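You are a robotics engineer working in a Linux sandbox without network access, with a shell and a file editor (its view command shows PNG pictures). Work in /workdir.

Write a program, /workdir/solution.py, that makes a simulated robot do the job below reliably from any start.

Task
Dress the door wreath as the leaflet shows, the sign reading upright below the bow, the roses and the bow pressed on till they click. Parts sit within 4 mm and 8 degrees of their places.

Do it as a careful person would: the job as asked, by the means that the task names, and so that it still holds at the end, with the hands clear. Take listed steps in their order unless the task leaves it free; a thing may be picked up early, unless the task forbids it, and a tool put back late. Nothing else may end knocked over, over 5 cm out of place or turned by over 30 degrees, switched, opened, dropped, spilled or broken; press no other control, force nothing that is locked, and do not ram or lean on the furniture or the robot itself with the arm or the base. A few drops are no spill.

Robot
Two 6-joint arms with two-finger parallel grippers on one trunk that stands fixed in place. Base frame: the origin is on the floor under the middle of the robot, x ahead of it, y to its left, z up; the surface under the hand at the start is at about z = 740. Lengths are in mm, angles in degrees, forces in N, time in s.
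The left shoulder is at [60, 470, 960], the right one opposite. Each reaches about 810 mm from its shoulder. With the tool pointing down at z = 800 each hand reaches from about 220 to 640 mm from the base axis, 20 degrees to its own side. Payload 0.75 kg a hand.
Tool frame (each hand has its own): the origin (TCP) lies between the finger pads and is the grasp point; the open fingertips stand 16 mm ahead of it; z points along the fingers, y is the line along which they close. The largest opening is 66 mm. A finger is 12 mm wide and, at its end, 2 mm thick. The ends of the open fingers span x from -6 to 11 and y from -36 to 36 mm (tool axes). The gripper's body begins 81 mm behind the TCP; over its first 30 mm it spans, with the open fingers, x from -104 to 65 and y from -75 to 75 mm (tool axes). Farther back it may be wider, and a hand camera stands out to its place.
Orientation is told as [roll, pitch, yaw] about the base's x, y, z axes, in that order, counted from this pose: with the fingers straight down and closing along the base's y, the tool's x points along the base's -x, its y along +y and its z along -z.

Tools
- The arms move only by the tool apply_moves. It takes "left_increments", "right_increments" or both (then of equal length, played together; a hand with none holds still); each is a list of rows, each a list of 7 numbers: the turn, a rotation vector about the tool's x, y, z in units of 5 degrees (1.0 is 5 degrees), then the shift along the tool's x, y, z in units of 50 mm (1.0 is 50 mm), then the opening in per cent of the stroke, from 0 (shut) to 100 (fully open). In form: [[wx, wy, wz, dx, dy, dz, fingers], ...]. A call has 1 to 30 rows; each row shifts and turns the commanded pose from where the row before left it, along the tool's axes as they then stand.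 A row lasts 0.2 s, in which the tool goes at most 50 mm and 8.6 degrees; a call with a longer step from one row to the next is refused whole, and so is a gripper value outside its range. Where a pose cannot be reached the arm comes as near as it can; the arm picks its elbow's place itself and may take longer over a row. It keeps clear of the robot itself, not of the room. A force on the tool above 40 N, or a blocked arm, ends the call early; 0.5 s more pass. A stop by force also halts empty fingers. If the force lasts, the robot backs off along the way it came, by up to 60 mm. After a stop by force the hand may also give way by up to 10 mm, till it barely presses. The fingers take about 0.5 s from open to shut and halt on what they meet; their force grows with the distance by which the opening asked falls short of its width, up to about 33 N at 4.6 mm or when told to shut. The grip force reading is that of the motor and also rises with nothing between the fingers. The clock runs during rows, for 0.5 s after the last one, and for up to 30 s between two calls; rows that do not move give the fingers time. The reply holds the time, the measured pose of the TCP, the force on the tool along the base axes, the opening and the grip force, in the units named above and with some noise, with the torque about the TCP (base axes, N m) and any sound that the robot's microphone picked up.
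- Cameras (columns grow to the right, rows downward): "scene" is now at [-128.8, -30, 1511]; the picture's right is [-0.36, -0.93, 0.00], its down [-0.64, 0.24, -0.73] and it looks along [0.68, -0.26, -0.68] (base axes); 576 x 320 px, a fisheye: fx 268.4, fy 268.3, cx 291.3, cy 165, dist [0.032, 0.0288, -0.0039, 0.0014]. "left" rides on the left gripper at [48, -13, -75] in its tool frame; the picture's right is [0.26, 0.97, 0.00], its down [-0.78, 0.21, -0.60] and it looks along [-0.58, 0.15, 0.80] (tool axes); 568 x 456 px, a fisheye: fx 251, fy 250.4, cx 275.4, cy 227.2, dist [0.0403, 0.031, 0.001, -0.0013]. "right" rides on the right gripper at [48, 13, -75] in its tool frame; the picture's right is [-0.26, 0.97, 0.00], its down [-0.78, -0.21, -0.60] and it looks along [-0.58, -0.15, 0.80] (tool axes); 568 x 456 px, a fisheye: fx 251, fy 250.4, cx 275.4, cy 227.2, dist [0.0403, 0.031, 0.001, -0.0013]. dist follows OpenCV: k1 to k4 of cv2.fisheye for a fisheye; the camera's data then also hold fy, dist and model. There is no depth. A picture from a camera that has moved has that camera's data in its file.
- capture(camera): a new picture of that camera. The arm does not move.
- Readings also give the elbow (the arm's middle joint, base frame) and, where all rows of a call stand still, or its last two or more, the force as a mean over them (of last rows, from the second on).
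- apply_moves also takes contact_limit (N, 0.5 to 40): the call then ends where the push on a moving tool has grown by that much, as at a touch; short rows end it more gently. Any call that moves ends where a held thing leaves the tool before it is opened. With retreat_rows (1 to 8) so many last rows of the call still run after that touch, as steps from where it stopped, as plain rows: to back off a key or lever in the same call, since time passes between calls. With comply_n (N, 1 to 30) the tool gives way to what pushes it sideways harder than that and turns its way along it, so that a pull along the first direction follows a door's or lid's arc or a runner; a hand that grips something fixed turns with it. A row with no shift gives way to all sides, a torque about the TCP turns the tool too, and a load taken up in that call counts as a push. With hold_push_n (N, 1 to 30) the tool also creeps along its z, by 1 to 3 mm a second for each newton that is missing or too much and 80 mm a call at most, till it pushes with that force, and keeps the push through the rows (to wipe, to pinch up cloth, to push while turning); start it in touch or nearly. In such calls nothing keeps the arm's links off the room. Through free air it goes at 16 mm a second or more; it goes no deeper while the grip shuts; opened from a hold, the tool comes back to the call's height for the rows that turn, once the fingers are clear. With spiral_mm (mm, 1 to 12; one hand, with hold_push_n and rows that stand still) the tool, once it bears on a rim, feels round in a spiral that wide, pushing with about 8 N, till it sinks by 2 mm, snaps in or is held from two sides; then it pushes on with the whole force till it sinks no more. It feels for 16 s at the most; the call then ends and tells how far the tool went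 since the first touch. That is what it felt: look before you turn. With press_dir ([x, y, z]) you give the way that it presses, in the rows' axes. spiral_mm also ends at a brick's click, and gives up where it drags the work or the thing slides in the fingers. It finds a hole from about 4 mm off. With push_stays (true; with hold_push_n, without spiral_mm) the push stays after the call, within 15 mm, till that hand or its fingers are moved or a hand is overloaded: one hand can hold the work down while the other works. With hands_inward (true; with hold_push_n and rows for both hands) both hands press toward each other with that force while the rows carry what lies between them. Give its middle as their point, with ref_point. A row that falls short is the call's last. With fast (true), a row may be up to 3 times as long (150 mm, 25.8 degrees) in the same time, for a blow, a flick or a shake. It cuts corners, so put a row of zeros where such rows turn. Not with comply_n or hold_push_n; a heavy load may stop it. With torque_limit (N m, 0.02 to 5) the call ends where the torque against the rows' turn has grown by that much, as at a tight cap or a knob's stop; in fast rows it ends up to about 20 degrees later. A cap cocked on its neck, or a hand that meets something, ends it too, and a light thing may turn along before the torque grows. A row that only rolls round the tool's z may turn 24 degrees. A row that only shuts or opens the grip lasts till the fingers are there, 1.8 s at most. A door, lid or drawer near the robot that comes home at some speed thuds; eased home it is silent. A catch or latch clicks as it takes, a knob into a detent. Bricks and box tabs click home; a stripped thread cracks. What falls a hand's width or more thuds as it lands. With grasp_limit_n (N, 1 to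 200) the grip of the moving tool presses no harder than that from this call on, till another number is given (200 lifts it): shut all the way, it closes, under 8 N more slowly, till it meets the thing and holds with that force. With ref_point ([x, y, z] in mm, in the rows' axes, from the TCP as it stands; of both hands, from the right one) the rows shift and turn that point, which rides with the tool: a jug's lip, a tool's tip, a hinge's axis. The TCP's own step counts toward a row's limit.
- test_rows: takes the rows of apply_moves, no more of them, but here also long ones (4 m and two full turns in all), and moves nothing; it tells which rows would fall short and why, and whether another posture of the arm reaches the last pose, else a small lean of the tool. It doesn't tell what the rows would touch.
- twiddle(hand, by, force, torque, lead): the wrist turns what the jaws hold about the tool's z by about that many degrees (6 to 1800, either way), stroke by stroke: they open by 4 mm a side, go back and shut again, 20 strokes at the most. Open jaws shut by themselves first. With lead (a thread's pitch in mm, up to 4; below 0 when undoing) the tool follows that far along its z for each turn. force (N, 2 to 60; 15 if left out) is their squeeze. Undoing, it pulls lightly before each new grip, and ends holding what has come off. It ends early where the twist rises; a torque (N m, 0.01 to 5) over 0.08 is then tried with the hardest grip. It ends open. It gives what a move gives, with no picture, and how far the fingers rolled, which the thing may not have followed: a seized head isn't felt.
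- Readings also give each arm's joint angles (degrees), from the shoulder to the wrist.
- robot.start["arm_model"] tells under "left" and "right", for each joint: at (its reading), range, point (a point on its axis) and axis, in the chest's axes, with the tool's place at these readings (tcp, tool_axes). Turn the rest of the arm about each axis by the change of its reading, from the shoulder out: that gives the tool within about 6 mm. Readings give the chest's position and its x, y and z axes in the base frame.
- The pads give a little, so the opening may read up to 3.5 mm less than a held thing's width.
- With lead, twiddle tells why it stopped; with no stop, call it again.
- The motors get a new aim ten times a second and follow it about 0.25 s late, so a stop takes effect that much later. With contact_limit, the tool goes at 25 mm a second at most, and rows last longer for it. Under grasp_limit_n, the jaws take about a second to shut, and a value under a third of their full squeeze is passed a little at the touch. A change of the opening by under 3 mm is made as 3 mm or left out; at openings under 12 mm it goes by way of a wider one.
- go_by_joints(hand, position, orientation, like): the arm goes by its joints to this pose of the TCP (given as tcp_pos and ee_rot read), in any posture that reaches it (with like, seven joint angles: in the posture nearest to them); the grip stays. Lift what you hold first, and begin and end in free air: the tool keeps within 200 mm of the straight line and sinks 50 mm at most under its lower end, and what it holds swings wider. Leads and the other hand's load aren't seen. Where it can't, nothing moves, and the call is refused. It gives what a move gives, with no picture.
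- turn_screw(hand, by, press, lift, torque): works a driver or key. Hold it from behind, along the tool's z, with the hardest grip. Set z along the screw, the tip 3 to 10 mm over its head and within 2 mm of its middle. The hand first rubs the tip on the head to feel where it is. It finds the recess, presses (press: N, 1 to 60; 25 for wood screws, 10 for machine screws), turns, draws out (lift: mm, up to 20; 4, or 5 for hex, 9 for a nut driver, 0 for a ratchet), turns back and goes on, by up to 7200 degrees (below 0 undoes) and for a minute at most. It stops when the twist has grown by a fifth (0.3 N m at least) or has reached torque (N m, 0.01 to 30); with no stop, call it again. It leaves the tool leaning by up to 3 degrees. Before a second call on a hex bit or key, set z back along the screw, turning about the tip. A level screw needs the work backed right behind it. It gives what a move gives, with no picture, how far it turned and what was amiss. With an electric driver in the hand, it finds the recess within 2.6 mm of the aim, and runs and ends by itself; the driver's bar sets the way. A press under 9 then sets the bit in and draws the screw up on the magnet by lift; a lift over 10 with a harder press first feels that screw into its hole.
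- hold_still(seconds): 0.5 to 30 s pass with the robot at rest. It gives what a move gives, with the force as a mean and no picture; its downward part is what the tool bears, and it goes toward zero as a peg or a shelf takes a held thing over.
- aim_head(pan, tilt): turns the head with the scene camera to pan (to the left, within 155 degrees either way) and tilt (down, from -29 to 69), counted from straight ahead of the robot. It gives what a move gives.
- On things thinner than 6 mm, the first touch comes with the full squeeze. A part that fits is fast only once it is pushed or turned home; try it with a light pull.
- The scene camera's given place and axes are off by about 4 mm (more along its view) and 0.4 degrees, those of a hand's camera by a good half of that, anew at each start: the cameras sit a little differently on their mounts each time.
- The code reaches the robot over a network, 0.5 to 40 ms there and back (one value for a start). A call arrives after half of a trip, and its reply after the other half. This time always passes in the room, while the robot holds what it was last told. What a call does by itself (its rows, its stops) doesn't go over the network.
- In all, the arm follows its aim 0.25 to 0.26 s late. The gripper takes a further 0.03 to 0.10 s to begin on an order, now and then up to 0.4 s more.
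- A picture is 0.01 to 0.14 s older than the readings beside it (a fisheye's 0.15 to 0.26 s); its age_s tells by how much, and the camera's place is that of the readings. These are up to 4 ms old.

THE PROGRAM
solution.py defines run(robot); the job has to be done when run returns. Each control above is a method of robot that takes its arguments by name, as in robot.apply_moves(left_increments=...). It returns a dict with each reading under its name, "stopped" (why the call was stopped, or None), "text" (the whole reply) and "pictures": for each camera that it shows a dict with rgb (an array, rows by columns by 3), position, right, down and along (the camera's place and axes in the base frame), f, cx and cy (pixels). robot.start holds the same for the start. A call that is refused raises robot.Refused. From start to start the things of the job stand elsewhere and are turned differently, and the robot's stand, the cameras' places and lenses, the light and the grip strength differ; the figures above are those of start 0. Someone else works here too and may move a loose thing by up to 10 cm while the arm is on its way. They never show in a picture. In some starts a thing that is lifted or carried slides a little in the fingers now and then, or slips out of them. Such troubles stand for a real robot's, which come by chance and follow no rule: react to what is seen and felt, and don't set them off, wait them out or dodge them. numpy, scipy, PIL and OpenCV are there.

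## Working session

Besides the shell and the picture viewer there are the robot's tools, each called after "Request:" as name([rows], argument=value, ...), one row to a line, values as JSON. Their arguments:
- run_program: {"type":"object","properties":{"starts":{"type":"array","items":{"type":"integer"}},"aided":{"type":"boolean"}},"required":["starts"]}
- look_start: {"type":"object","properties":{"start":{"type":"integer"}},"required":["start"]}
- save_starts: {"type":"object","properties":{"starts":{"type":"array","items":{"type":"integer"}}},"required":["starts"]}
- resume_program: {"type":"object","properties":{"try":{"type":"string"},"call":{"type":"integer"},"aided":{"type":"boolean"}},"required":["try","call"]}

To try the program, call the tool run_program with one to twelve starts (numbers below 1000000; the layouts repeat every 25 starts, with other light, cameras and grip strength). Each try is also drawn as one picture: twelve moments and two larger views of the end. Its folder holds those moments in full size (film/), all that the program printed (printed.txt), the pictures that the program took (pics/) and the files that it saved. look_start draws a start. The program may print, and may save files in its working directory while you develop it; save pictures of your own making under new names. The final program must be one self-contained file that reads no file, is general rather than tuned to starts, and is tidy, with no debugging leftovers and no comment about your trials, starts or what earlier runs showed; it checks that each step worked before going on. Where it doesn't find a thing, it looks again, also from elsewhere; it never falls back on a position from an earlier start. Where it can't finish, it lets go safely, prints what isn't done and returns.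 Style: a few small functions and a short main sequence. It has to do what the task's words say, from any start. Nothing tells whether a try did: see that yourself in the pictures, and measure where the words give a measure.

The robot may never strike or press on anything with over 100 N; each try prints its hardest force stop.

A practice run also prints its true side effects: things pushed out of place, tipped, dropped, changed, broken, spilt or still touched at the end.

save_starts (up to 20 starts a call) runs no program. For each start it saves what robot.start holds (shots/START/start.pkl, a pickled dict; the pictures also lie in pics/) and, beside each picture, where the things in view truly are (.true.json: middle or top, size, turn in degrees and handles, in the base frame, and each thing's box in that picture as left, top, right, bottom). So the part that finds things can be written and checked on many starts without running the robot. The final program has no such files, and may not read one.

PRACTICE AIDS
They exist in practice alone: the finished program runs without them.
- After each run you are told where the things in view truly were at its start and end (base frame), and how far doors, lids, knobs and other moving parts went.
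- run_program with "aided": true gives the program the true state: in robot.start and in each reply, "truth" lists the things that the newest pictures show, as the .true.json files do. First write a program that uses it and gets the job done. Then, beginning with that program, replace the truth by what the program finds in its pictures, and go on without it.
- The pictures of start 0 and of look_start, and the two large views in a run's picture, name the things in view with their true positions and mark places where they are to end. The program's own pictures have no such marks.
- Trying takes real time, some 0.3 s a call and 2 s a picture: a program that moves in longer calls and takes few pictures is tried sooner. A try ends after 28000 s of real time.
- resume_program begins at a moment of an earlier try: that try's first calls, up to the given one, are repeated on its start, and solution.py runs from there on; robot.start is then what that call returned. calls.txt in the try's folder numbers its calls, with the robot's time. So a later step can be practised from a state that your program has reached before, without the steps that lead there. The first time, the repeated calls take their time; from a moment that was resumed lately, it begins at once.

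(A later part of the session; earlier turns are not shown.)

```bash
cd /workdir; ls; ls dev dev/src; wc -l dev/src/*.py; cat dev/src/f_find.py
```

```text
__pycache__
dev
old
pics
runs
shots
solution.py
start0
tmp
dev:
aid.py
cal1.py
cal2.py
cal3.py
drops.py
e1.py
e10.py
e11.py
e12.py
e13.py
e14.py
e15.py
e16.py
e17.py
e18.py
e19.py
e2.py
e20.py
e3.py
e4.py
e5.py
e6.py
e7.py
e8.py
e9.py
edge.py
final.py
fing.py
fing2.py
fr1.py
fr2.py
fr3.py
fr4.py
geo.py
head0.py
leaf.py
lib.py
mk.sh
mont.py
n.sh
plot.py
res.py
show.py
src
t1.py
t2.py
tries.py
truths.py
view.py

dev/src:
a_base.py
b_view.py
c_fit.py
d_kinds.py
e_ring.py
f_find.py
g_plan.py
h_bench.py
i_moves.py
j_main.py
x_log.py
  288 dev/src/a_base.py
  175 dev/src/b_view.py
   83 dev/src/c_fit.py
  151 dev/src/d_kinds.py
  114 dev/src/e_ring.py
  112 dev/src/f_find.py
  128 dev/src/g_plan.py
  189 dev/src/h_bench.py
  345 dev/src/i_moves.py
  151 dev/src/j_main.py
   67 dev/src/x_log.py
 1803 total
# ----------------------------------------------------------- finding the parts

BOARD_HALF = np.array([180, 400])
SURE, LIKELY, FAINT = 0.42, 0.3, 0.25  # scores of a fit or a sighting


def tilt_of(pose):
    return arccos(pose[..., 2, 2])


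def yaw_of(pose):
    return bearing(pose[..., :2, 0] + pose[..., 1::-1, 1] * [1, -1])


def levelled(pose, point=(0, 0, 0)):
    """The pose set upright about one of its points."""
    return shift(apply(pose, point)) @ turn("z", yaw_of(pose)) @ shift(-np.array(point))


def find_board(views, near):
    places = grid([*near[:2], BOARD], (330, 560))
    wood, = overhead(views, places, warmth)
    yaw, middle, _ = best((yaw, *peak(places, oblong(wood, BOARD_HALF, yaw) - 0.6 * oblong(wood, BOARD_HALF + 30, yaw)))
                          for yaw in range(-15, 16, 3))
    top = box(*np.outer(BOARD_HALF, (-1, 1)), (0,))
    return refine(views, [top], warmth, shift(middle) @ turn("z", yaw), [6, 6, 0.01, 0.01, 0.01, 2], (10, 6, 4))[0]


def floor(board, points):
    return np.where((abs(apply(inverse(board), points)[..., :2]) < BOARD_HALF).all(-1), BOARD, TABLE)


def fitted(kind, views, pose, reaches=(6, 4, 3, 3), spread=6):
    """The pose of a part, refined from a guess, and how well it fits."""
    lean = 1 if kind.clicks and tilt_of(pose) < 10 else 5
    return refine(views, kind.solids, kind.feature, pose, [spread] * 3 + [lean, lean, 1.6 * spread], reaches,
                  shift(middle_of(kind, pose)))


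def squeezed(kind, held, grasp):
    """A part's pose in the tool's frame once the pads have closed on it: midway between them and square to them."""
    pinch, along = apply(held, kind.pinch * UP), held[:3, :3] @ np.cross(UP, grasp[:3, 1])
    square = along * [1, 0, 1]
    return shift(pinch * [1, 0, 1], np.degrees(np.cross(along, square / norm(square)))) @ shift(-pinch) @ held


def in_hand(glances, kind, grasped):
    """The pose of a held part in the tool's frame. All glances come from one side, so it stays close to the grasp."""
    sigma = np.array([1.1, 0.7, 1.1, *((0.7, 2, 0.7) if kind is SIGN else (3, 0.8, 3))]) / np.sqrt(len(glances))
    pose, score = refine(glances, kind.solids, kind.feature, grasped, sigma, frame=shift(apply(grasped, kind.pinch * UP)))
    TRACE("in_hand", kind.name, round(score, 2), (pose - grasped)[:3, 3], rotvec(pose @ inverse(grasped)), draw=(glances[-1:], kind, pose))
    return pose


def right_way_up(views, sign):
    """The sign's pose with the bulk of its lettering, the small letters, in its lower half."""
    writing, = overhead(views, apply(sign, grid([0, 0, 4.5], (14, 70), 1)), ink)
    return sign if writing[:10].mean() > writing[-10:].mean() else sign @ turn("z", 180)


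def unlikeliness(kind, pose, views, board, heap):
    """What counts against a pose: that it is tipped, sunk into the table or afloat, or overturned with no green stem showing."""
    points = apply(pose, np.concatenate(kind.solids))
    stem = overhead(views, apply(pose, lathe([(5, 1)], 8))[None], greenness).mean() if tilt_of(pose) > 75 else 0.4
    afloat = abs((points[:, 2] - floor(board, points)).min() - heap / 2) - heap / 2
    return 0.03 * (tilt_of(pose) > 25) + 0.15 * ramp(afloat, 8, 23) + 0.2 * (0.4 - stem)


def search(kind, views, middle):
    """Fits of a part in all the ways in which it may lie around a point."""
    for attitudes in kind.rests:
        rough = [fitted(kind, views, pose, (12, 8, 4)) for pose in shift(middle) @ attitudes @ shift(-np.array(kind.middle))]
        for (pose, _), nudge in product(sorted(rough, key=lambda found: -found[1])[:3], 7 * np.r_[np.eye(3), -np.eye(3), [[0, 0, 0]]]):
            yield fitted(kind, views, shift(nudge) @ pose, (8, 5, 3, 3))


def recognise(kind, views, near, board, heap=0):
    """The pose of the part of this kind near a place, and how well it fits the close views; it may lie on things heap mm high."""
    near = np.array([*near[:2], floor(board, near) + kind.middle[2]])
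    levels = [grid(near + rise * UP, 2 * kind.radius + 30) for rise in np.arange(-9, 26 + heap, 6)]
    middle, clue = best(peak(places, kind.score(*overhead(views, places, *kind.clues)) - ramp(norm((places - near)[..., :2]), 20, 120))
                        for places in levels)
    tries = []
    for nudge in (0, *(14 * heading(np.array([180, 270, 90, 0])) + 8 * UP)):
        tries += search(kind, views, middle + nudge)
        pose, score = max(tries, key=lambda found: found[1] - unlikeliness(kind, found[0], views, board, heap))
        if score > SURE:
            break
    if kind.clicks and tilt_of(pose) < (15 if kind is BOW else 30):
        pose, score = fitted(kind, views, levelled(pose, kind.middle))
    TRACE("recognise", score, clue, only=False)
    score = min(score - unlikeliness(kind, pose, views, board, heap), clue + 0.3 * ramp(tilt_of(pose), 10, 20))
    return right_way_up(views, pose) if kind is SIGN else pose, score


def spot(views, region, weight, missing, known):
    """(kind, rough pose, score) of what looks like the missing parts; the places of other parts count less."""
    sightings, known = [], list(known)
    for kind in filter(missing.get, (RED, ROSETTE, LOOP, SIGN, BOW, WHITE)):
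        places = region + (kind.middle[2] - 2 + 10 * (kind is SIGN)) * UP
        score = weight(kind, places) * kind.score(*overhead(views, places, *kind.clues))
        for other, pose in known:
            taken = gaps(places, cylinders([(other, pose)])) < 15
            score = np.where(taken, 0 if other is kind else np.minimum(score, FAINT + 0.05 * score), score)
        for count in range(missing[kind] + 2):
            place, value = peak(places, score)
            score = score * (norm(places - place) > 1.5 * kind.radius)
            sightings.append((kind, shift(place - kind.middle), value if count < missing[kind] else min(value, SURE)))
        known += [(kind, pose) for other, pose, value in sightings if other is kind and value > SURE]
    return [sighting for sighting in sightings if sighting[2] > FAINT]
```

```bash
cd /workdir; cat dev/src/h_bench.py dev/src/j_main.py
```

```text
# --------------------------------------------------------------- the work bench

BOARD_PINS = [(x, y) for x in (-130, -45, 40) for y in (-190, -275, -360)] + [(133, -297)]
BATTENS = [(x, y) for x in range(-140, -89, 10) for y in (205, 325)]


class Bench:
    """What is known of the board, the ring, the parts on it and the loose parts."""

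    def __init__(self, robot):
        self.robot, self.arms = robot, [Arm(robot, "right"), Arm(robot, "left")]
        self.board, self.ring, self.placed, self.sightings = None, None, [], []
        self.blocked, self.failed, self.misses = [], [], 0  # resting places, grasps and aims that did not work
        self.released = {}  # where a part of each kind last left the fingers
        self.leeway = 0  # mm by which the fingers may brush against other things

    def nearest_arm(self, place):
        return min(self.arms, key=lambda arm: norm(arm.shoulder - place))

    def use(self, arm):
        """Send the other arm out of this one's way."""
        for other in self.arms:
            if other is not arm:
                other.home()
        return arm

    def seat(self, kind, pegs):
        return self.ring @ seat_on_ring(kind, pegs)

    def missing(self, kind):
        return len(kind.seats) - sum(other is kind for other, _ in self.placed)

    def pinned(self, pegs):
        """Whether something has clicked onto these pegs."""
        return any(kind.clicks and others[0] in pegs for kind, others in self.placed)

    def overhangs(self):
        """Whether the ring lies so far over the board's near edge that pressing a rose on would tip it."""
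        return self.missing(WHITE) > 0 and (inverse(self.board) @ self.ring)[0, 3] < -92

    def on_ring(self):
        return [(kind, self.seat(kind, pegs)) for kind, pegs in self.placed]

    def candidates(self, kind):
        """(rough pose, score) of what looks like a loose part of a kind, the surest first."""
        return sorted(((pose, score) for other, pose, score in self.sightings if other is kind), key=lambda found: -found[1])

    def loose(self):
        return [(kind, pose) for kind in LEAFLET_ORDER for pose, score in self.candidates(kind)[:self.missing(kind)] if score > SURE]

    def forget(self, kind, pose):
        self.sightings = [seen for seen in self.sightings if not same_part(kind, pose, *seen[:2])]

    def take(self, kind, pose):
        """A part has been picked up, from the table or off the ring."""
        self.forget(kind, pose)
        self.placed = [entry for entry, part in zip(self.placed, self.on_ring()) if not same_part(kind, pose, *part)]

    def obstacles(self, kind, pose, within=200):
        """Cylinders around all else that stands near a part."""
        others = [part for part in self.loose() + self.on_ring() if not same_part(kind, pose, *part)]
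        fixed = [(self.ring, PEGS, 3, PEG_TOP), (self.board, np.array(BOARD_PINS + BATTENS) @ np.eye(2, 3), 3, BOARD + 8)]
        fixed += [(self.ring, 100 * heading(np.arange(0, 360, 15)), 22, DISC - 4)] * (kind is not VINE)
        rows = np.concatenate([cylinders(others)] + [[[x, y, radius, top] for x, y, _ in apply(frame, points)]
                                                     for frame, points, radius, top in fixed])
        return rows[norm(rows[:, :2] - pose[:2, 3]) < within] - [0, 0, self.leeway, 0]

    def plausibility(self, kind, places):
        """Less than one on the ring and beyond the board's left, near and far edges, where other things are."""
        x, y, _ = np.moveaxis(apply(inverse(self.board), places), -1, 0)
        on_ring = abs(norm((places - self.ring[:3, 3])[..., :2]) - 100) < 45
        return np.where(on_ring | (x > 190) & (y > -230) | (y > 420) | (x < -190), 0.45 if kind is ROSETTE else 0.5, 1)

    def note(self, arm, views):
        """Take in what an arm's survey shows."""
        self.follow_ring(views, whole=True)
        region = grid(self.board[:3, 3] + [30, -270 * arm.side, 0], (300, 380))
        found = spot(views, region, self.plausibility, {kind: self.missing(kind) for kind in LEAFLET_ORDER}, self.on_ring())
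        self.sightings = found + [(kind, pose, score) for kind, pose, score in self.sightings
                                  if arm.side * (pose[1, 3] - self.board[1, 3]) > 40
                                  and not any(same_part(kind, pose, *seen[:2]) for seen in found)]
        TRACE("note", arm.name, [(k.name[:3], *middle_of(k, p)[:2].round().astype(int).tolist(), round(float(s), 2)) for k, p, s in found if s > SURE])

    def survey(self, arm, attempt=0):
        middle = self.board[:3, 3] + 10 * UP + 40 * min(attempt, 1) * heading(140 * attempt)
        self.note(arm, survey_views(self.use(arm), middle))

    def marks(self):
        """Solids on the ring, and the feature of each; of the loop only the eye stays put."""
        covered = {peg for _, pegs in self.placed for peg in pegs}
        marks = [(solid + PEGS[peg], whiteness) for peg in range(8) if peg not in covered for solid in PEG.solids]
        return tuple(zip(*marks, *((apply(seat_on_ring(kind, pegs), solid), kind.feature) for kind, pegs in self.placed
                                   for solid in kind.solids[:1 if kind is LOOP else None])))

    def follow_ring(self, views, whole=False):
        """Fit the ring's pose to the views and tell whether it fits; views of the whole ring also show where it has gone."""
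        marks = self.marks()

        def tried(place, yaw):
            return refine(views, *marks, shift([*place[:2], DISC]) @ turn("z", yaw), [5, 5, 1, 0.3, 0.3, 3], (12, 8, 5, 3, 3))

        pose, score = tried(self.ring[:3, 3], yaw_of(self.ring))
        if whole and score < SURE:
            place = ring_centre(views, self.ring[:3, 3], 150)[0]
            pose, score = best([(pose, score + 0.03)] + [tried(place, yaw_of(self.ring) + angle) for angle in range(-21, 22, 7)])
        TRACE("ring", round(score, 2), pose[:3, 3], round(yaw_of(pose), 1), (pose - self.ring)[:3, 3], ring=pose, draw=(views[-1:], marks[0], pose))
        if score > LIKELY:
            self.ring = top_first(views, pose) if whole and not self.placed else pose
        return score > LIKELY

    def find_ring(self, arm):
        if not self.follow_ring(close_views(arm, self.ring[:3, 3], 230), whole=True):
            raise Trouble("the ring is not in sight")

    def mask(self, views, kinds):
        """Leave the parts of some kinds that are on the ring out of what the views show."""
        for view, (kind, pose) in product(views, self.on_ring()):
            view.hide(pose, kind.solids * (kind in kinds), 4)

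    def inspect(self, kind, guess, least=FAINT):
        """The pose of a part as close views show it near a guess, or None where it fits no better than the least score."""
        near = middle_of(kind, guess)
        views = close_views(self.use(self.nearest_arm(near)), near, 200 if kind is SIGN else 150)
        self.mask(views, [kind])
        pose, score = recognise(kind, views, near, self.board, 40 * (norm((near - self.ring[:3, 3])[:2]) < 150))
        TRACE("inspect", kind.name, round(score, 2), pose[:3, 3], round(tilt_of(pose)), round(yaw_of(pose)), draw=(views, kind, pose), part=(kind, pose))
        self.forget(kind, guess)
        if score > max(least, LIKELY * (self.plausibility(kind, pose[:3, 3]) < 1)):
            self.forget(kind, pose)
            self.sightings.append((kind, pose, 1))
            return pose


def same_part(kind, pose, other, other_pose):
    return kind.name == other.name and norm((middle_of(kind, pose) - middle_of(other, other_pose))[:2]) < kind.radius + 10


def scene_ring(robot):
    """The ring's middle as the head's camera shows it."""
    for pan, tilt in ((0, 48), (25, 40), (-25, 40)):
        robot.aim_head(pan=pan, tilt=tilt)
        robot.hold_still(seconds=0.5)
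        centre, score = ring_centre([View(robot.capture(camera="scene")["pictures"]["scene"])], (490, 0), (250, 350))
        TRACE("scene", centre, score)
        if score > 0.08:
            return centre
    raise Trouble("the ring is not in sight")


def calibrate_arms(bench):
    """Calibrate both arms on the ring and bring them into one frame; all is done anew where the ring has been moved."""
    rings, centre = {}, scene_ring(bench.robot)
    for attempt in range(8):
        arm = next(arm for arm in bench.arms if arm not in rings)
        arm.errors, arm.base = np.zeros(15), np.eye(4)
        views = ring_views(arm, centre)
        arm.home()
        errors, ring, scores = calibrate(arm, views, centre)
        before, centre = centre, scene_ring(bench.robot)
        TRACE("calibrate", arm.name, errors, np.round(scores, 2), ring[:3, 3])
        if norm(centre - before) > 8:
            rings = {}
        elif min(scores) > 0.3 - 0.07 * attempt:
            arm.errors, rings[arm] = errors, ring
        if len(rings) == 2:
            right, left = bench.arms
            pegs_apart = np.rint((yaw_of(rings[left]) - yaw_of(rings[right])) / 45)
            bench.ring, left.base = rings[right], rings[right] @ turn("z", 45 * pegs_apart) @ inverse(rings[left])
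            return
    raise Trouble("the arms could not be calibrated on the ring")


def get_bearings(bench):
    """Calibrate the arms and survey the table; tells whether that worked."""
    try:
        for arm in bench.arms:
            arm.home()
        calibrate_arms(bench)
        views = {arm: survey_views(bench.use(arm), bench.ring[:3, 3] - 15 * UP) for arm in bench.arms}
    except Trouble as trouble:
        print(f"Looking round failed: {trouble}.")
        return False
    bench.board = find_board(sum(views.values(), []), bench.ring[:3, 3])
    TRACE("board", bench.board[:3, 3], yaw_of(bench.board))
    for arm in bench.arms:
        bench.note(arm, views[arm])
    return True


# ------------------------------------------------------------------ the job

def choices(bench, kind, pegs, attempt):
    """Rough poses of the loose parts of a kind; the nearest to the seat comes first, and another on each new attempt."""
    poses = [pose for other, pose in bench.loose() if other is kind]
    poses.sort(key=lambda pose: norm((pose - bench.seat(kind, pegs))[:3, 3]))
    first = attempt % max(len(poses), 1)
    return poses[first:] + poses[:first]


def find(bench, kind, pegs, attempt):
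    """The pose of a loose part of a kind; where a look fails, both hands look from other places and less will do."""
    likely = [bench.nearest_arm(pose[:3, 3]) for pose in choices(bench, kind, pegs, attempt)[:1]]
    for again, arms in enumerate((likely, bench.arms, bench.arms)):
        for arm in arms:
            bench.survey(arm, attempt + again)
        sure = choices(bench, kind, pegs, attempt)
        faint = [pose for pose, _ in bench.candidates(kind)[len(sure):len(sure) + 2 * again]]
        for guess in bench.released.pop(kind, []) + sure + faint:
            pose = bench.inspect(kind, guess, max(0.36 - 0.03 * (attempt + again), FAINT))
            if pose is not None:
                return pose
    raise Trouble(f"no loose {kind.name} is in sight")


def bring_within_reach(bench, kind, pegs, attempt):
    """Draw the ring toward the arm on the part's side where the seat is a strain for it."""
    for pose in choices(bench, kind, pegs, attempt)[:1]:
        arm = bench.nearest_arm(pose[:3, 3])
        costs = {arm: onward(bench, arm, kind, bench.seat(kind, pegs)).min() for arm in bench.arms}
        TRACE("reach", kind.name, pegs, arm.name, list(costs.values()))
        if costs[arm] > EASY or bench.overhangs():
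            draw_ring(bench, (300, -120 * arm.side), 40 if min(costs.values()) < FAIR else 3)


def deliver(bench, kind, pegs, pose):
    """Take a part to its seat, by way of resting places where one grasp does not do.

    A part creeps round on its peg till another is on it, so it is set straight each time just before."""
    beneath = {BOW: LOOP, RED: ROSETTE}.get(kind)
    for _ in range(4):
        pose = within_grasp(bench, pose) if kind is BOW else pose
        if pose is None or beneath and mount(bench, beneath, pegs) and (beneath, pegs) not in bench.placed:
            break
        seat = bench.seat(kind, pegs)
        attitudes = (np.eye(4), pose) if tilt_of(pose) < 100 else ON_ITS_SIDE
        goal_lists = chain([[(seat, 0)]], (stopovers(bench, kind, attitude, pose, seat) for attitude in attitudes))
        arm, index, goal, like = carry(bench, kind, pose, goal_lists)
        if index == 0:
            thread(bench, arm, pegs, like)
            bench.placed.append((kind, pegs))
            return release(arm, kind)
        set_down(bench, arm, goal @ like)
        pose = bench.inspect(kind, goal @ like)
    raise Trouble(f"the {kind.name} did not get to its peg")


def seen_at_seat(bench, kind, pegs):
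    """The pose of a part on its pegs as close views show it, or None; the other hand looks where one fails."""
    middle = middle_of(kind, bench.seat(kind, pegs))
    for arm in sorted(bench.arms, key=lambda arm: norm(arm.tool()[:3, 3] - middle)):
        views = close_views(bench.use(arm), middle, 200 if kind is SIGN else 150)
        bench.follow_ring(views, whole=True)
        bench.mask(views, [] if kind.clicks else [RED, WHITE, BOW])
        seat = bench.seat(kind, pegs)
        starts = [lifted(seat, 10)] + [seat @ turn("z", angle) for angle in (0, -12, 12, -24, 24)]
        pose, score = best(refine(views, kind.solids, kind.feature, start, [1.5, 1.5, 2, 3, 4, 5]) for start in starts)
        TRACE("check", kind.name, round(score, 2), (inverse(seat) @ pose)[:3, 3], round(tilt_of(pose), 1), round(wrap(yaw_of(inverse(seat) @ pose), kind.period), 1), draw=(views, kind, pose), part=(kind, pose), ring=bench.ring)
        if score > LIKELY:
            return pose


def true_up(bench, kind, pegs):
    """Check a part on the ring: put it on anew where it is not down on its peg, and turn it where it is askew."""
    pinned = bench.pinned(pegs)
    for _ in range(4):
        pose = seen_at_seat(bench, kind, pegs)
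        if pose is None:
            bench.placed = [entry for entry in bench.placed if pinned or entry != (kind, pegs)]
            bench.released[kind] = [bench.seat(kind, pegs)]
            raise Trouble(f"the {kind.name} is not seen at its place")
        error = inverse(bench.seat(kind, pegs)) @ pose
        angle = bearing(middle_of(kind, error)) if kind is LOOP else wrap(yaw_of(error), kind.period)
        if not pinned and (norm(error[:3, 3]) > (7 if kind is LOOP else 5) or tilt_of(error) > {LOOP: 15, SIGN: 3}.get(kind, 7)):
            deliver(bench, kind, pegs, pose)
        elif abs(angle) < (8 if kind.clicks else 3.5 if not pinned else 5 if kind is LOOP else 6.5):
            return
        elif kind.clicks:
            break
        else:
            if kind is LOOP and pinned:
                draw_ring(bench, (300, -120 * bench.nearest_arm(pose[:3, 3]).side))
            twist(bench, kind, pegs, angle)
    raise Trouble(f"the {kind.name} does not lie as it should")


def mount(bench, kind, pegs):
    """Fill one seat or check it, starting anew after whatever goes wrong; what is still amiss then, or None."""
    for attempt in range(8):
        try:
            if (kind, pegs) not in bench.placed:
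                bring_within_reach(bench, kind, pegs, attempt)
                deliver(bench, kind, pegs, find(bench, kind, pegs, attempt))
            if kind not in (RED, WHITE):
                true_up(bench, kind, pegs)
            return None
        except Trouble as trouble:
            TRACE("TROUBLE", trouble)
            amiss = str(trouble)
            let_go(bench)
            if attempt > 0 and bench.pinned(pegs):
                break
    return amiss


def dress(bench, amiss):
    """Put the parts on in the leaflet's order; those that can still turn are checked again at the end."""
    turn_ring(bench)
    draw_ring(bench, (330, 0))
    for kind in (*LEAFLET_ORDER, LOOP, ROSETTE):
        for pegs in kind.seats:
            amiss[kind, pegs] = mount(bench, kind, pegs)
            if (kind, pegs) not in bench.placed:
                return


def report(amiss):
    for (kind, pegs), reason in amiss.items():
        if reason:
            print(f"Not done: the {kind.name} on the {PEG_NAMES[pegs[0]]} peg ({reason}).")
    if not any(amiss.values()):
        print("The wreath is dressed.")


def run(robot):
    bench = Bench(robot)
    TRACE("bench", bench=bench)
    amiss = {(kind, pegs): "not put on" for kind in LEAFLET_ORDER for pegs in kind.seats}
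    try:
        if any(get_bearings(bench) for _ in range(3)):
            dress(bench, amiss)
    except (ValueError, cv2.error, robot.Refused) as error:
        TRACE("TROUBLE", traceback.format_exc())
        print(f"The work had to stop: {error}")
        let_go(bench)
    for arm in bench.arms:
        with suppress(Trouble):
            arm.home()
    report(amiss)
```

```bash
cd /workdir; cat dev/src/i_moves.py
```

```text
# ---------------------------------------------------------------- handling

SEARCH = [(-1, 0), (-3, 0), (1, 0), (-1, 2), (-1, 0), (-1, -2)]  # mm along and across the line of sight


def grab(arm, kind, tool):
    """Come down from above a tool pose and close the fingers on a part; the loop's wire is only hemmed in."""
    tips = (5, 0, 16)
    arm.settle(hovering(tool), tips, 1.5, 4)
    arm.line(tool, 10, free=False)
    arm.settle(tool, tips, 1.4, 3 if kind.width > 40 else 1.5)
    arm.fingers(kind.width * (kind is WIRE), grasp_limit_n=20 if kind in (SIGN, PEG, LEAF) else 40)
    TRACE("grab", kind.name, arm.width, apply(arm.tool(), tips) - apply(tool, tips), arm.joints)
    if abs(arm.width - kind.width) > 3 + kind.width / 10:
        raise Trouble(f"the fingers did not close on the {kind.name} as they should")


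def release(arm, kind):
    """Open the fingers, only a little over a flat part, and rise clear of what they held."""
    arm.fingers(min(arm.width + (14 if kind.clicks else 7), 66))
    arm.load = None
    arm.line(arm.raised(hovering(arm.tool()), 0), 10)
    arm.fingers(opening(kind))


def pick(bench, arm, kind, pose, reach, grasp):
    """Take a loose part; reach is the tool's pose in the part's frame, grasp what it is once the part has straightened."""
    bench.failed.append(pose @ reach)
    bench.use(arm).fingers(opening(kind))
    arm.travel(hovering(pose @ reach))
    view = arm.look()
    seen, score = refine([view], kind.solids, kind.feature, pose, [2, 2, 1, 1, 1, 2], (12, 8, 5, 3), shift(middle_of(kind, pose)))
    TRACE("last look", kind.name, round(score, 2), (seen - pose)[:3, 3], draw=([view], kind, seen), part=(kind, seen))
    if score < FAINT:
        raise Trouble(f"the {kind.name} is no longer where it was")
    grab(arm, kind, seen @ reach)
    bench.take(kind, pose)
    arm.load, arm.origin, arm.glances, arm.clicked = kind, seen, [], False
    arm.held = arm.grasped = squeezed(kind, inverse(arm.tool()) @ seen, grasp)
    arm.line(arm.raised(arm.tool(), arm.tool()[2, 3] + HOVER), 10, free=False)
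    arm.look()
    bench.failed.pop()


def steer(arm, goal, within=0.8):
    """Bring the held part to a pose through free air."""
    arm.line(goal @ inverse(arm.held), 10)
    arm.settle(goal @ inverse(arm.held), arm.held[:3, 3], within, 2.5 * within)


def above(arm, goal):
    """How far the held part is above a pose."""
    return (arm.tool() @ arm.held - goal)[2, 3]


def sink(arm, goal):
    """Lower the held part toward a pose; how far it stays above it."""
    arm.line(goal @ inverse(arm.held), 5, free=False)
    return above(arm, goal)


def set_down(bench, arm, goal):
    """Put the held part down; a place at which something is in the way is not tried again."""
    kind = arm.load
    bench.blocked.append([*middle_of(kind, goal)[:2], 30, DISC])
    arm.travel(lifted(goal, HOVER + 15) @ inverse(arm.held))
    arm.look()
    steer(arm, lifted(goal, 8), 1.5)
    if sink(arm, lifted(goal, -1)) < 1.5:
        sink(arm, lifted(goal, -3))
    release(arm, kind)
    bench.blocked.pop()
    bench.sightings.append((kind, goal, 1))


def press_home(arm, seat):
    """Feel for the hole where the part sits on the tip, then press harder and harder till it clicks; stop where it has missed."""
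    if above(arm, seat) > 5:
        arm.seek()
    found = arm.tool()
    TRACE("seek", arm.clicked, (arm.tool() @ arm.held - seat)[:3, 3])
    with suppress(Trouble):
        for force in (13, 18, 23, 28):
            if not arm.clicked and -6 - force / 10 < above(arm, seat) < 6.5:
                arm.press(found, force)
                TRACE("press", force, arm.clicked, (arm.tool() @ arm.held - seat)[:3, 3])
        arm.follow([arm.joints], free=False)
    return arm.clicked


def slide_home(arm, seat):
    """Lower a part that is on its peg's tip; where it catches on the peg's shoulder, feel for the way on."""
    if arm.load is not SIGN:
        sink(arm, lifted(seat, -0.5))
    for _ in range(3):
        TRACE("slide", (arm.tool() @ arm.held - seat)[:3, 3])
        if above(arm, seat) > 3.5:
            arm.seek()


def approach(bench, arm, local):
    """Go above a tool pose that is given in the ring's frame; a view from there, to which the ring has been fitted."""
    for again in (False, True):
        arm.travel(arm.raised(bench.ring @ local))
        view = arm.look()
        if bench.follow_ring([view]) or again:
            return view
        bench.find_ring(arm)


def thread(bench, arm, pegs, like):
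    """Lower the held part onto its pegs. After a miss, aim a little to one side; the loop and the bow need a new grasp then."""
    kind = arm.load
    local, tips = seat_on_ring(kind, pegs) @ like, PEG_TOP - DISC - 11.5 * kind.clicks
    for _ in range(1 if kind in (LOOP, BOW) else 3):
        view = approach(bench, arm, local @ inverse(arm.held))
        steer(arm, lifted(bench.ring @ local, tips + 9), 2)
        bench.follow_ring([view, arm.look()])
        sight = turn("z", bearing((bench.ring @ local - view.pose)[:3, 3]))
        seat = shift(apply(sight, (*SEARCH[bench.misses % len(SEARCH)], 0))) @ bench.ring @ local
        steer(arm, lifted(seat, tips + 5))
        TRACE("hover", (arm.tool() @ arm.held - seat)[:3, 3], arm.joints.round(), look=arm, pegs=pegs)
        lag = sink(arm, lifted(seat, tips - 9.5))
        TRACE("sink", lag)
        if press_home(arm, seat) if kind.clicks else lag < 5.5:
            bench.misses = 0
            return kind.clicks or slide_home(arm, seat)
        bench.misses += 1
        arm.line(lifted(arm.tool(), tips + 9 - above(arm, seat)), 5, free=False)
    raise Trouble(f"the {kind.name} would not go onto its peg")


def put_back(bench, arm):
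    """Set the held part down on a free patch, upright if the arm can, or else where it came from."""
    arm.line(arm.raised(arm.tool()), 15, free=False)
    goals = [(arm.origin, 8)] + [(pose, extra) for attitude, extra in ((LOBES.get(arm.load, np.eye(4)), 0), (arm.tool() @ arm.held, 5))
                                 for pose in resting_places(bench, arm.load, attitude, arm.shoulder * [7, 0.5, 0.8], 4)]
    index, like, cost = best_goal(bench, arm, goals)
    TRACE("put back", index, round(cost, 1), goals[index][0][:3, 3])
    set_down(bench, arm, goals[index][0] @ like)


def let_go(bench):
    """Set down what a hand still holds; ease the fingers, raise the hands, and only then open them wide."""
    for arm in bench.arms:
        if arm.load and not arm.holds():
            x, y, _ = middle_of(arm.load, arm.tool() @ arm.held)
            bench.released[arm.load] = [shift(np.array([x, y, DISC]) - arm.load.middle)]
        for _ in range(3):
            if arm.holds() and not arm.clicked:
                with suppress(Trouble):
                    put_back(bench, arm)
        arm.load = None
        with suppress(Trouble):
            if arm.opening * 0.66 < arm.width - 2:
                arm.fingers(arm.width + 8)
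            arm.travel(arm.raised(arm.tool()))
            arm.fingers(66)


def carry(bench, kind, pose, goal_lists):
    """Pick a part up for one of the (goal, cost); later lists of them count only while the earlier ones are a strain.

    The arm, the index of the goal that suits the part as it lies in the fingers, the goal, and the part's turn there."""
    goals, cost, goal_lists = [], np.inf, filter(None, goal_lists)
    for more in goal_lists:
        goals += more
        arm, reach, grasp, cost = best_grasp(bench, kind, pose, goals)
        TRACE("plan", kind.name, len(goals), arm and arm.name, round(cost, 1))
        if cost < FAIR:
            break
    if cost == np.inf:
        daring = copy(bench)
        daring.leeway = 12
        arm, reach, grasp, cost = best_grasp(daring, kind, pose, goals or [(pose, 0)])
        TRACE("plan daring", kind.name, len(goals), arm and arm.name, round(cost, 1))
    if cost == np.inf:
        raise Trouble(f"the {kind.name} is out of reach")
    pick(bench, arm, kind, pose, reach, grasp)
    goals[0] = goals[0][0], goals[0][1] + distrust(reach, grasp)
    for more in chain([[]], goal_lists):
        goals += more
        index, like, cost = best_goal(bench, arm, goals)
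        TRACE("goal", index, round(cost, 1))
        if cost < 1.5 * FAIR:
            break
    if cost == np.inf:
        raise Trouble(f"the {kind.name} lies badly in the fingers")
    return arm, index, goals[index][0], like


def move_aside(bench, kind, pose, attitudes, keep_off=(), frame=np.eye(4)):
    """Take a part by a hold in some frame and put it on a free patch, in the first of some attitudes that is easy; where it went."""
    near = bench.nearest_arm(pose[:3, 3]).shoulder * [7, 0.5, 0.8]
    places = ([(goal, 0) for goal in resting_places(bench, kind, attitude @ frame, near, 4, keep_off)] for attitude in attitudes)
    arm, _, goal, like = carry(bench, kind, pose @ frame, places)
    set_down(bench, arm, goal @ like)
    return goal @ inverse(frame)


def move_by_lobe(bench, lobe, pose):
    """Move the tipped bow to where its knot is easier to get at; where it went."""
    places = stopovers(bench, BOW, pose, pose, bench.seat(BOW, *BOW.seats))
    arm, index, goal, _ = carry(bench, lobe, pose @ LOBES[lobe], [[(place @ LOBES[lobe], cost) for place, cost in places]])
    set_down(bench, arm, goal)
    return places[index][0]


def spin_bow(bench, pose, angle):
    """Spin the bow on its stem by up to an angle: the shut fingers push a lobe or a tail, low down, as far as the arm reaches."""
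    arm, tips = bench.use(bench.nearest_arm(pose[:3, 3])), np.array([5, 0, 16])
    sweeps = yaw_of(pose) + np.sign(angle) * np.add.outer((36, 131), np.linspace(0, abs(angle) + 13, 8))
    arc = min(apply(pose, 10 * UP) + 35 * heading(sweeps), key=lambda arc: norm(arc - arm.shoulder).mean())
    paths = leaning(arc, bearing(arc[0] - arm.shoulder), np.arange(20, 60, 5)[:, None]) @ shift(-tips)
    costs = np.maximum.accumulate(strain(bench, arm, PEG, paths, bench.obstacles(BOW, pose)), 1)
    easiest = np.minimum(costs, 2 * HARD).sum(1).argmin()
    path = paths[easiest][costs[easiest] < np.inf]
    TRACE("spin", angle, costs[easiest], easiest)
    if len(path) < 3:
        raise Trouble("the bow is out of reach")
    arm.fingers(0)
    arm.travel(hovering(path[0]))
    arm.settle(hovering(path[0]), tips, 1.5, 4)
    arm.line(path[0], 10, free=False)
    arm.settle(path[0], tips, 2, 2)
    arm.follow(arm.solve(path[1:]), 5, free=False)
    arm.line(path[-1] @ shift([0, 0, -45]), 10)
    arm.fingers(opening(BOW))
    return pose


def preparation(bench, pose):
    """The step that makes the bow's knot easier to get at, or None where it is best taken as it lies."""
    if tilt_of(pose) > 100:
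        return partial(move_aside, bench, STEM, pose, ON_AN_EDGE, frame=STEM_FRAME)
    arm, foot = bench.nearest_arm(pose[:3, 3]), shift(pose[:3, 3])
    takings = {kind: min(table(bench, arm, kind, aim).min() + extra for aim, extra in plays(bench, kind, pose @ frame))
               for kind, frame in {BOW: np.eye(4), **LOBES}.items()}
    steps = [(takings[BOW], None)] + [(takings[lobe] + FAIR, partial(move_by_lobe, bench, lobe, pose)) for lobe in LOBES]
    for angle in (-75, -60, -45, -30, 30, 45, 60, 75):
        spun = table(bench, arm, BOW, foot @ turn("z", angle) @ inverse(foot) @ pose).min()
        steps.append((spun + (EASY if tilt_of(pose) < 10 else HARD), partial(spin_bow, bench, pose, angle)))
    TRACE("within grasp", np.array([step[0] for step in steps]))
    return min(steps, key=lambda step: step[0])[1]


def within_grasp(bench, pose):
    """The bow's pose once a hand can get at its knot: it may have to be turned over, spun round or moved by a lobe first."""
    for _ in range(3):
        step = pose is not None and preparation(bench, pose)
        if not step:
            break
        pose = bench.inspect(BOW, step())
    return pose


def take_hold(bench, holds, motion=np.eye(4)):
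    """Close the fingers on the easiest of some (kind, pose) on the ring, in a way that also suits it after a motion."""
    moved = copy(bench)
    moved.ring = motion @ bench.ring
    costs = [[table(bench, arm, kind, pose) + table(moved, arm, kind, motion @ pose) for kind, pose in holds] for arm in bench.arms]
    side, hold, spin, tilt = np.unravel_index(np.argmin(costs), np.shape(costs))
    arm, (kind, pose) = bench.arms[side], holds[hold]
    TRACE("take hold", kind.name, motion[:3, 3], arm.name, hold, np.min(costs))
    if np.min(costs) > 2 * HARD:
        raise Trouble(f"the {kind.name} on the ring is out of reach")
    planned, local = bench.ring, inverse(bench.ring) @ pose @ grasps(kind)[spin, tilt]
    bench.failed.append(bench.ring @ local)
    bench.use(arm).fingers(opening(kind))
    approach(bench, arm, local)
    if norm((bench.ring - planned)[:3, 3]) > 12:
        raise Trouble("the ring has been moved")
    arm.line(hovering(bench.ring @ local))
    grab(arm, kind, bench.ring @ local)
    bench.failed.pop()
    return arm, kind


def twist(bench, kind, pegs, angle):
    """Turn a part on its peg back by the angle that it is off."""
    others = copy(bench)
    others.placed = [entry for entry in bench.placed if entry != (kind, pegs)]
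    arm, handle = take_hold(others, handles(kind, bench.seat(kind, pegs) @ turn("z", angle), bench.pinned(pegs)))
    bench.ring, seat = others.ring, others.seat(kind, pegs)
    arm.line(seat @ turn("z", -angle) @ inverse(seat) @ arm.tool(), 5, free=False)
    release(arm, handle)


def slide_ring(bench, holds, motion):
    """Move the ring on the board by one of some (kind, pose) on it."""
    arm, handle = take_hold(bench, holds, motion)
    arm.line(motion @ arm.tool(), 6, free=False)
    bench.ring = motion @ bench.ring
    release(arm, handle)
    bench.find_ring(arm)


def turn_ring(bench):
    """Turn the bare ring by its vine till its top is the far side."""
    for _ in range(8):
        try:
            bench.find_ring(bench.use(bench.nearest_arm(bench.ring[:3, 3])))
            angle = np.clip(wrap(yaw_of(bench.board) - yaw_of(bench.ring)), -50, 50)
            if abs(angle) < 15:
                return
            holds = [(VINE, bench.ring @ turn("z", 45 * peg + 22.5) @ shift(PEGS[0])) for peg in range(8)]
            slide_ring(bench, holds, bench.ring @ turn("z", angle) @ inverse(bench.ring))
        except Trouble as trouble:
            TRACE("TROUBLE", trouble)
            let_go(bench)


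def best_pull(bench, toward, reluctance):
    """(peg, step, cylinders swept, loose parts in the way, gain) of the pull that brings the ring nearest to a place."""
    pulls, centre = [(None, None, None, [], 12)], bench.ring[:3, 3]
    edge = 75 if bench.missing(WHITE) else np.clip(bench.board[0, 3] - 410, 75, 125)
    for peg, length in product(range(8), range(15, 140, 5)):
        step = length * heading(yaw_of(bench.ring) + 45 * peg)
        sweep = np.array([[*(centre + share * step)[:2], 126, DISC] for share in (0.4, 0.7, 1)])
        x, y, _ = apply(inverse(bench.board), centre + step)
        blockers = [part for part in bench.loose() if (gaps(cylinders([part]), sweep) < cylinders([part])[:, 2]).any()]
        if x > -edge and abs(y) < 58 and SIGN not in (kind for kind, _ in blockers):
            gain = norm(centre[:2] - toward) - norm((centre + step)[:2] - toward) + 300 * bench.overhangs()
            pulls.append((peg, step, sweep, blockers, gain - reluctance * len(blockers)))
    return best(pulls)


def draw_ring(bench, toward, reluctance=40):
    """Slide the ring over the free middle of the board toward a place; loose parts in its way are moved first."""
    for _ in range(3):
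        peg, step, sweep, blockers, _ = best_pull(bench, toward, reluctance)
        if peg is None:
            return
        try:
            for kind, guess in blockers:
                pose = bench.inspect(kind, guess)
                if pose is not None:
                    move_aside(bench, kind, pose, (np.eye(4), pose), sweep + [0, 0, 20, 0])
            rose = [(kind, bench.seat(kind, pegs)) for kind, pegs in bench.placed if kind.clicks and peg in pegs]
            slide_ring(bench, rose or [(PEG, bench.ring @ shift(PEGS[peg]))], shift(step))
        except Trouble as trouble:
            TRACE("TROUBLE", trouble)
            let_go(bench)
```

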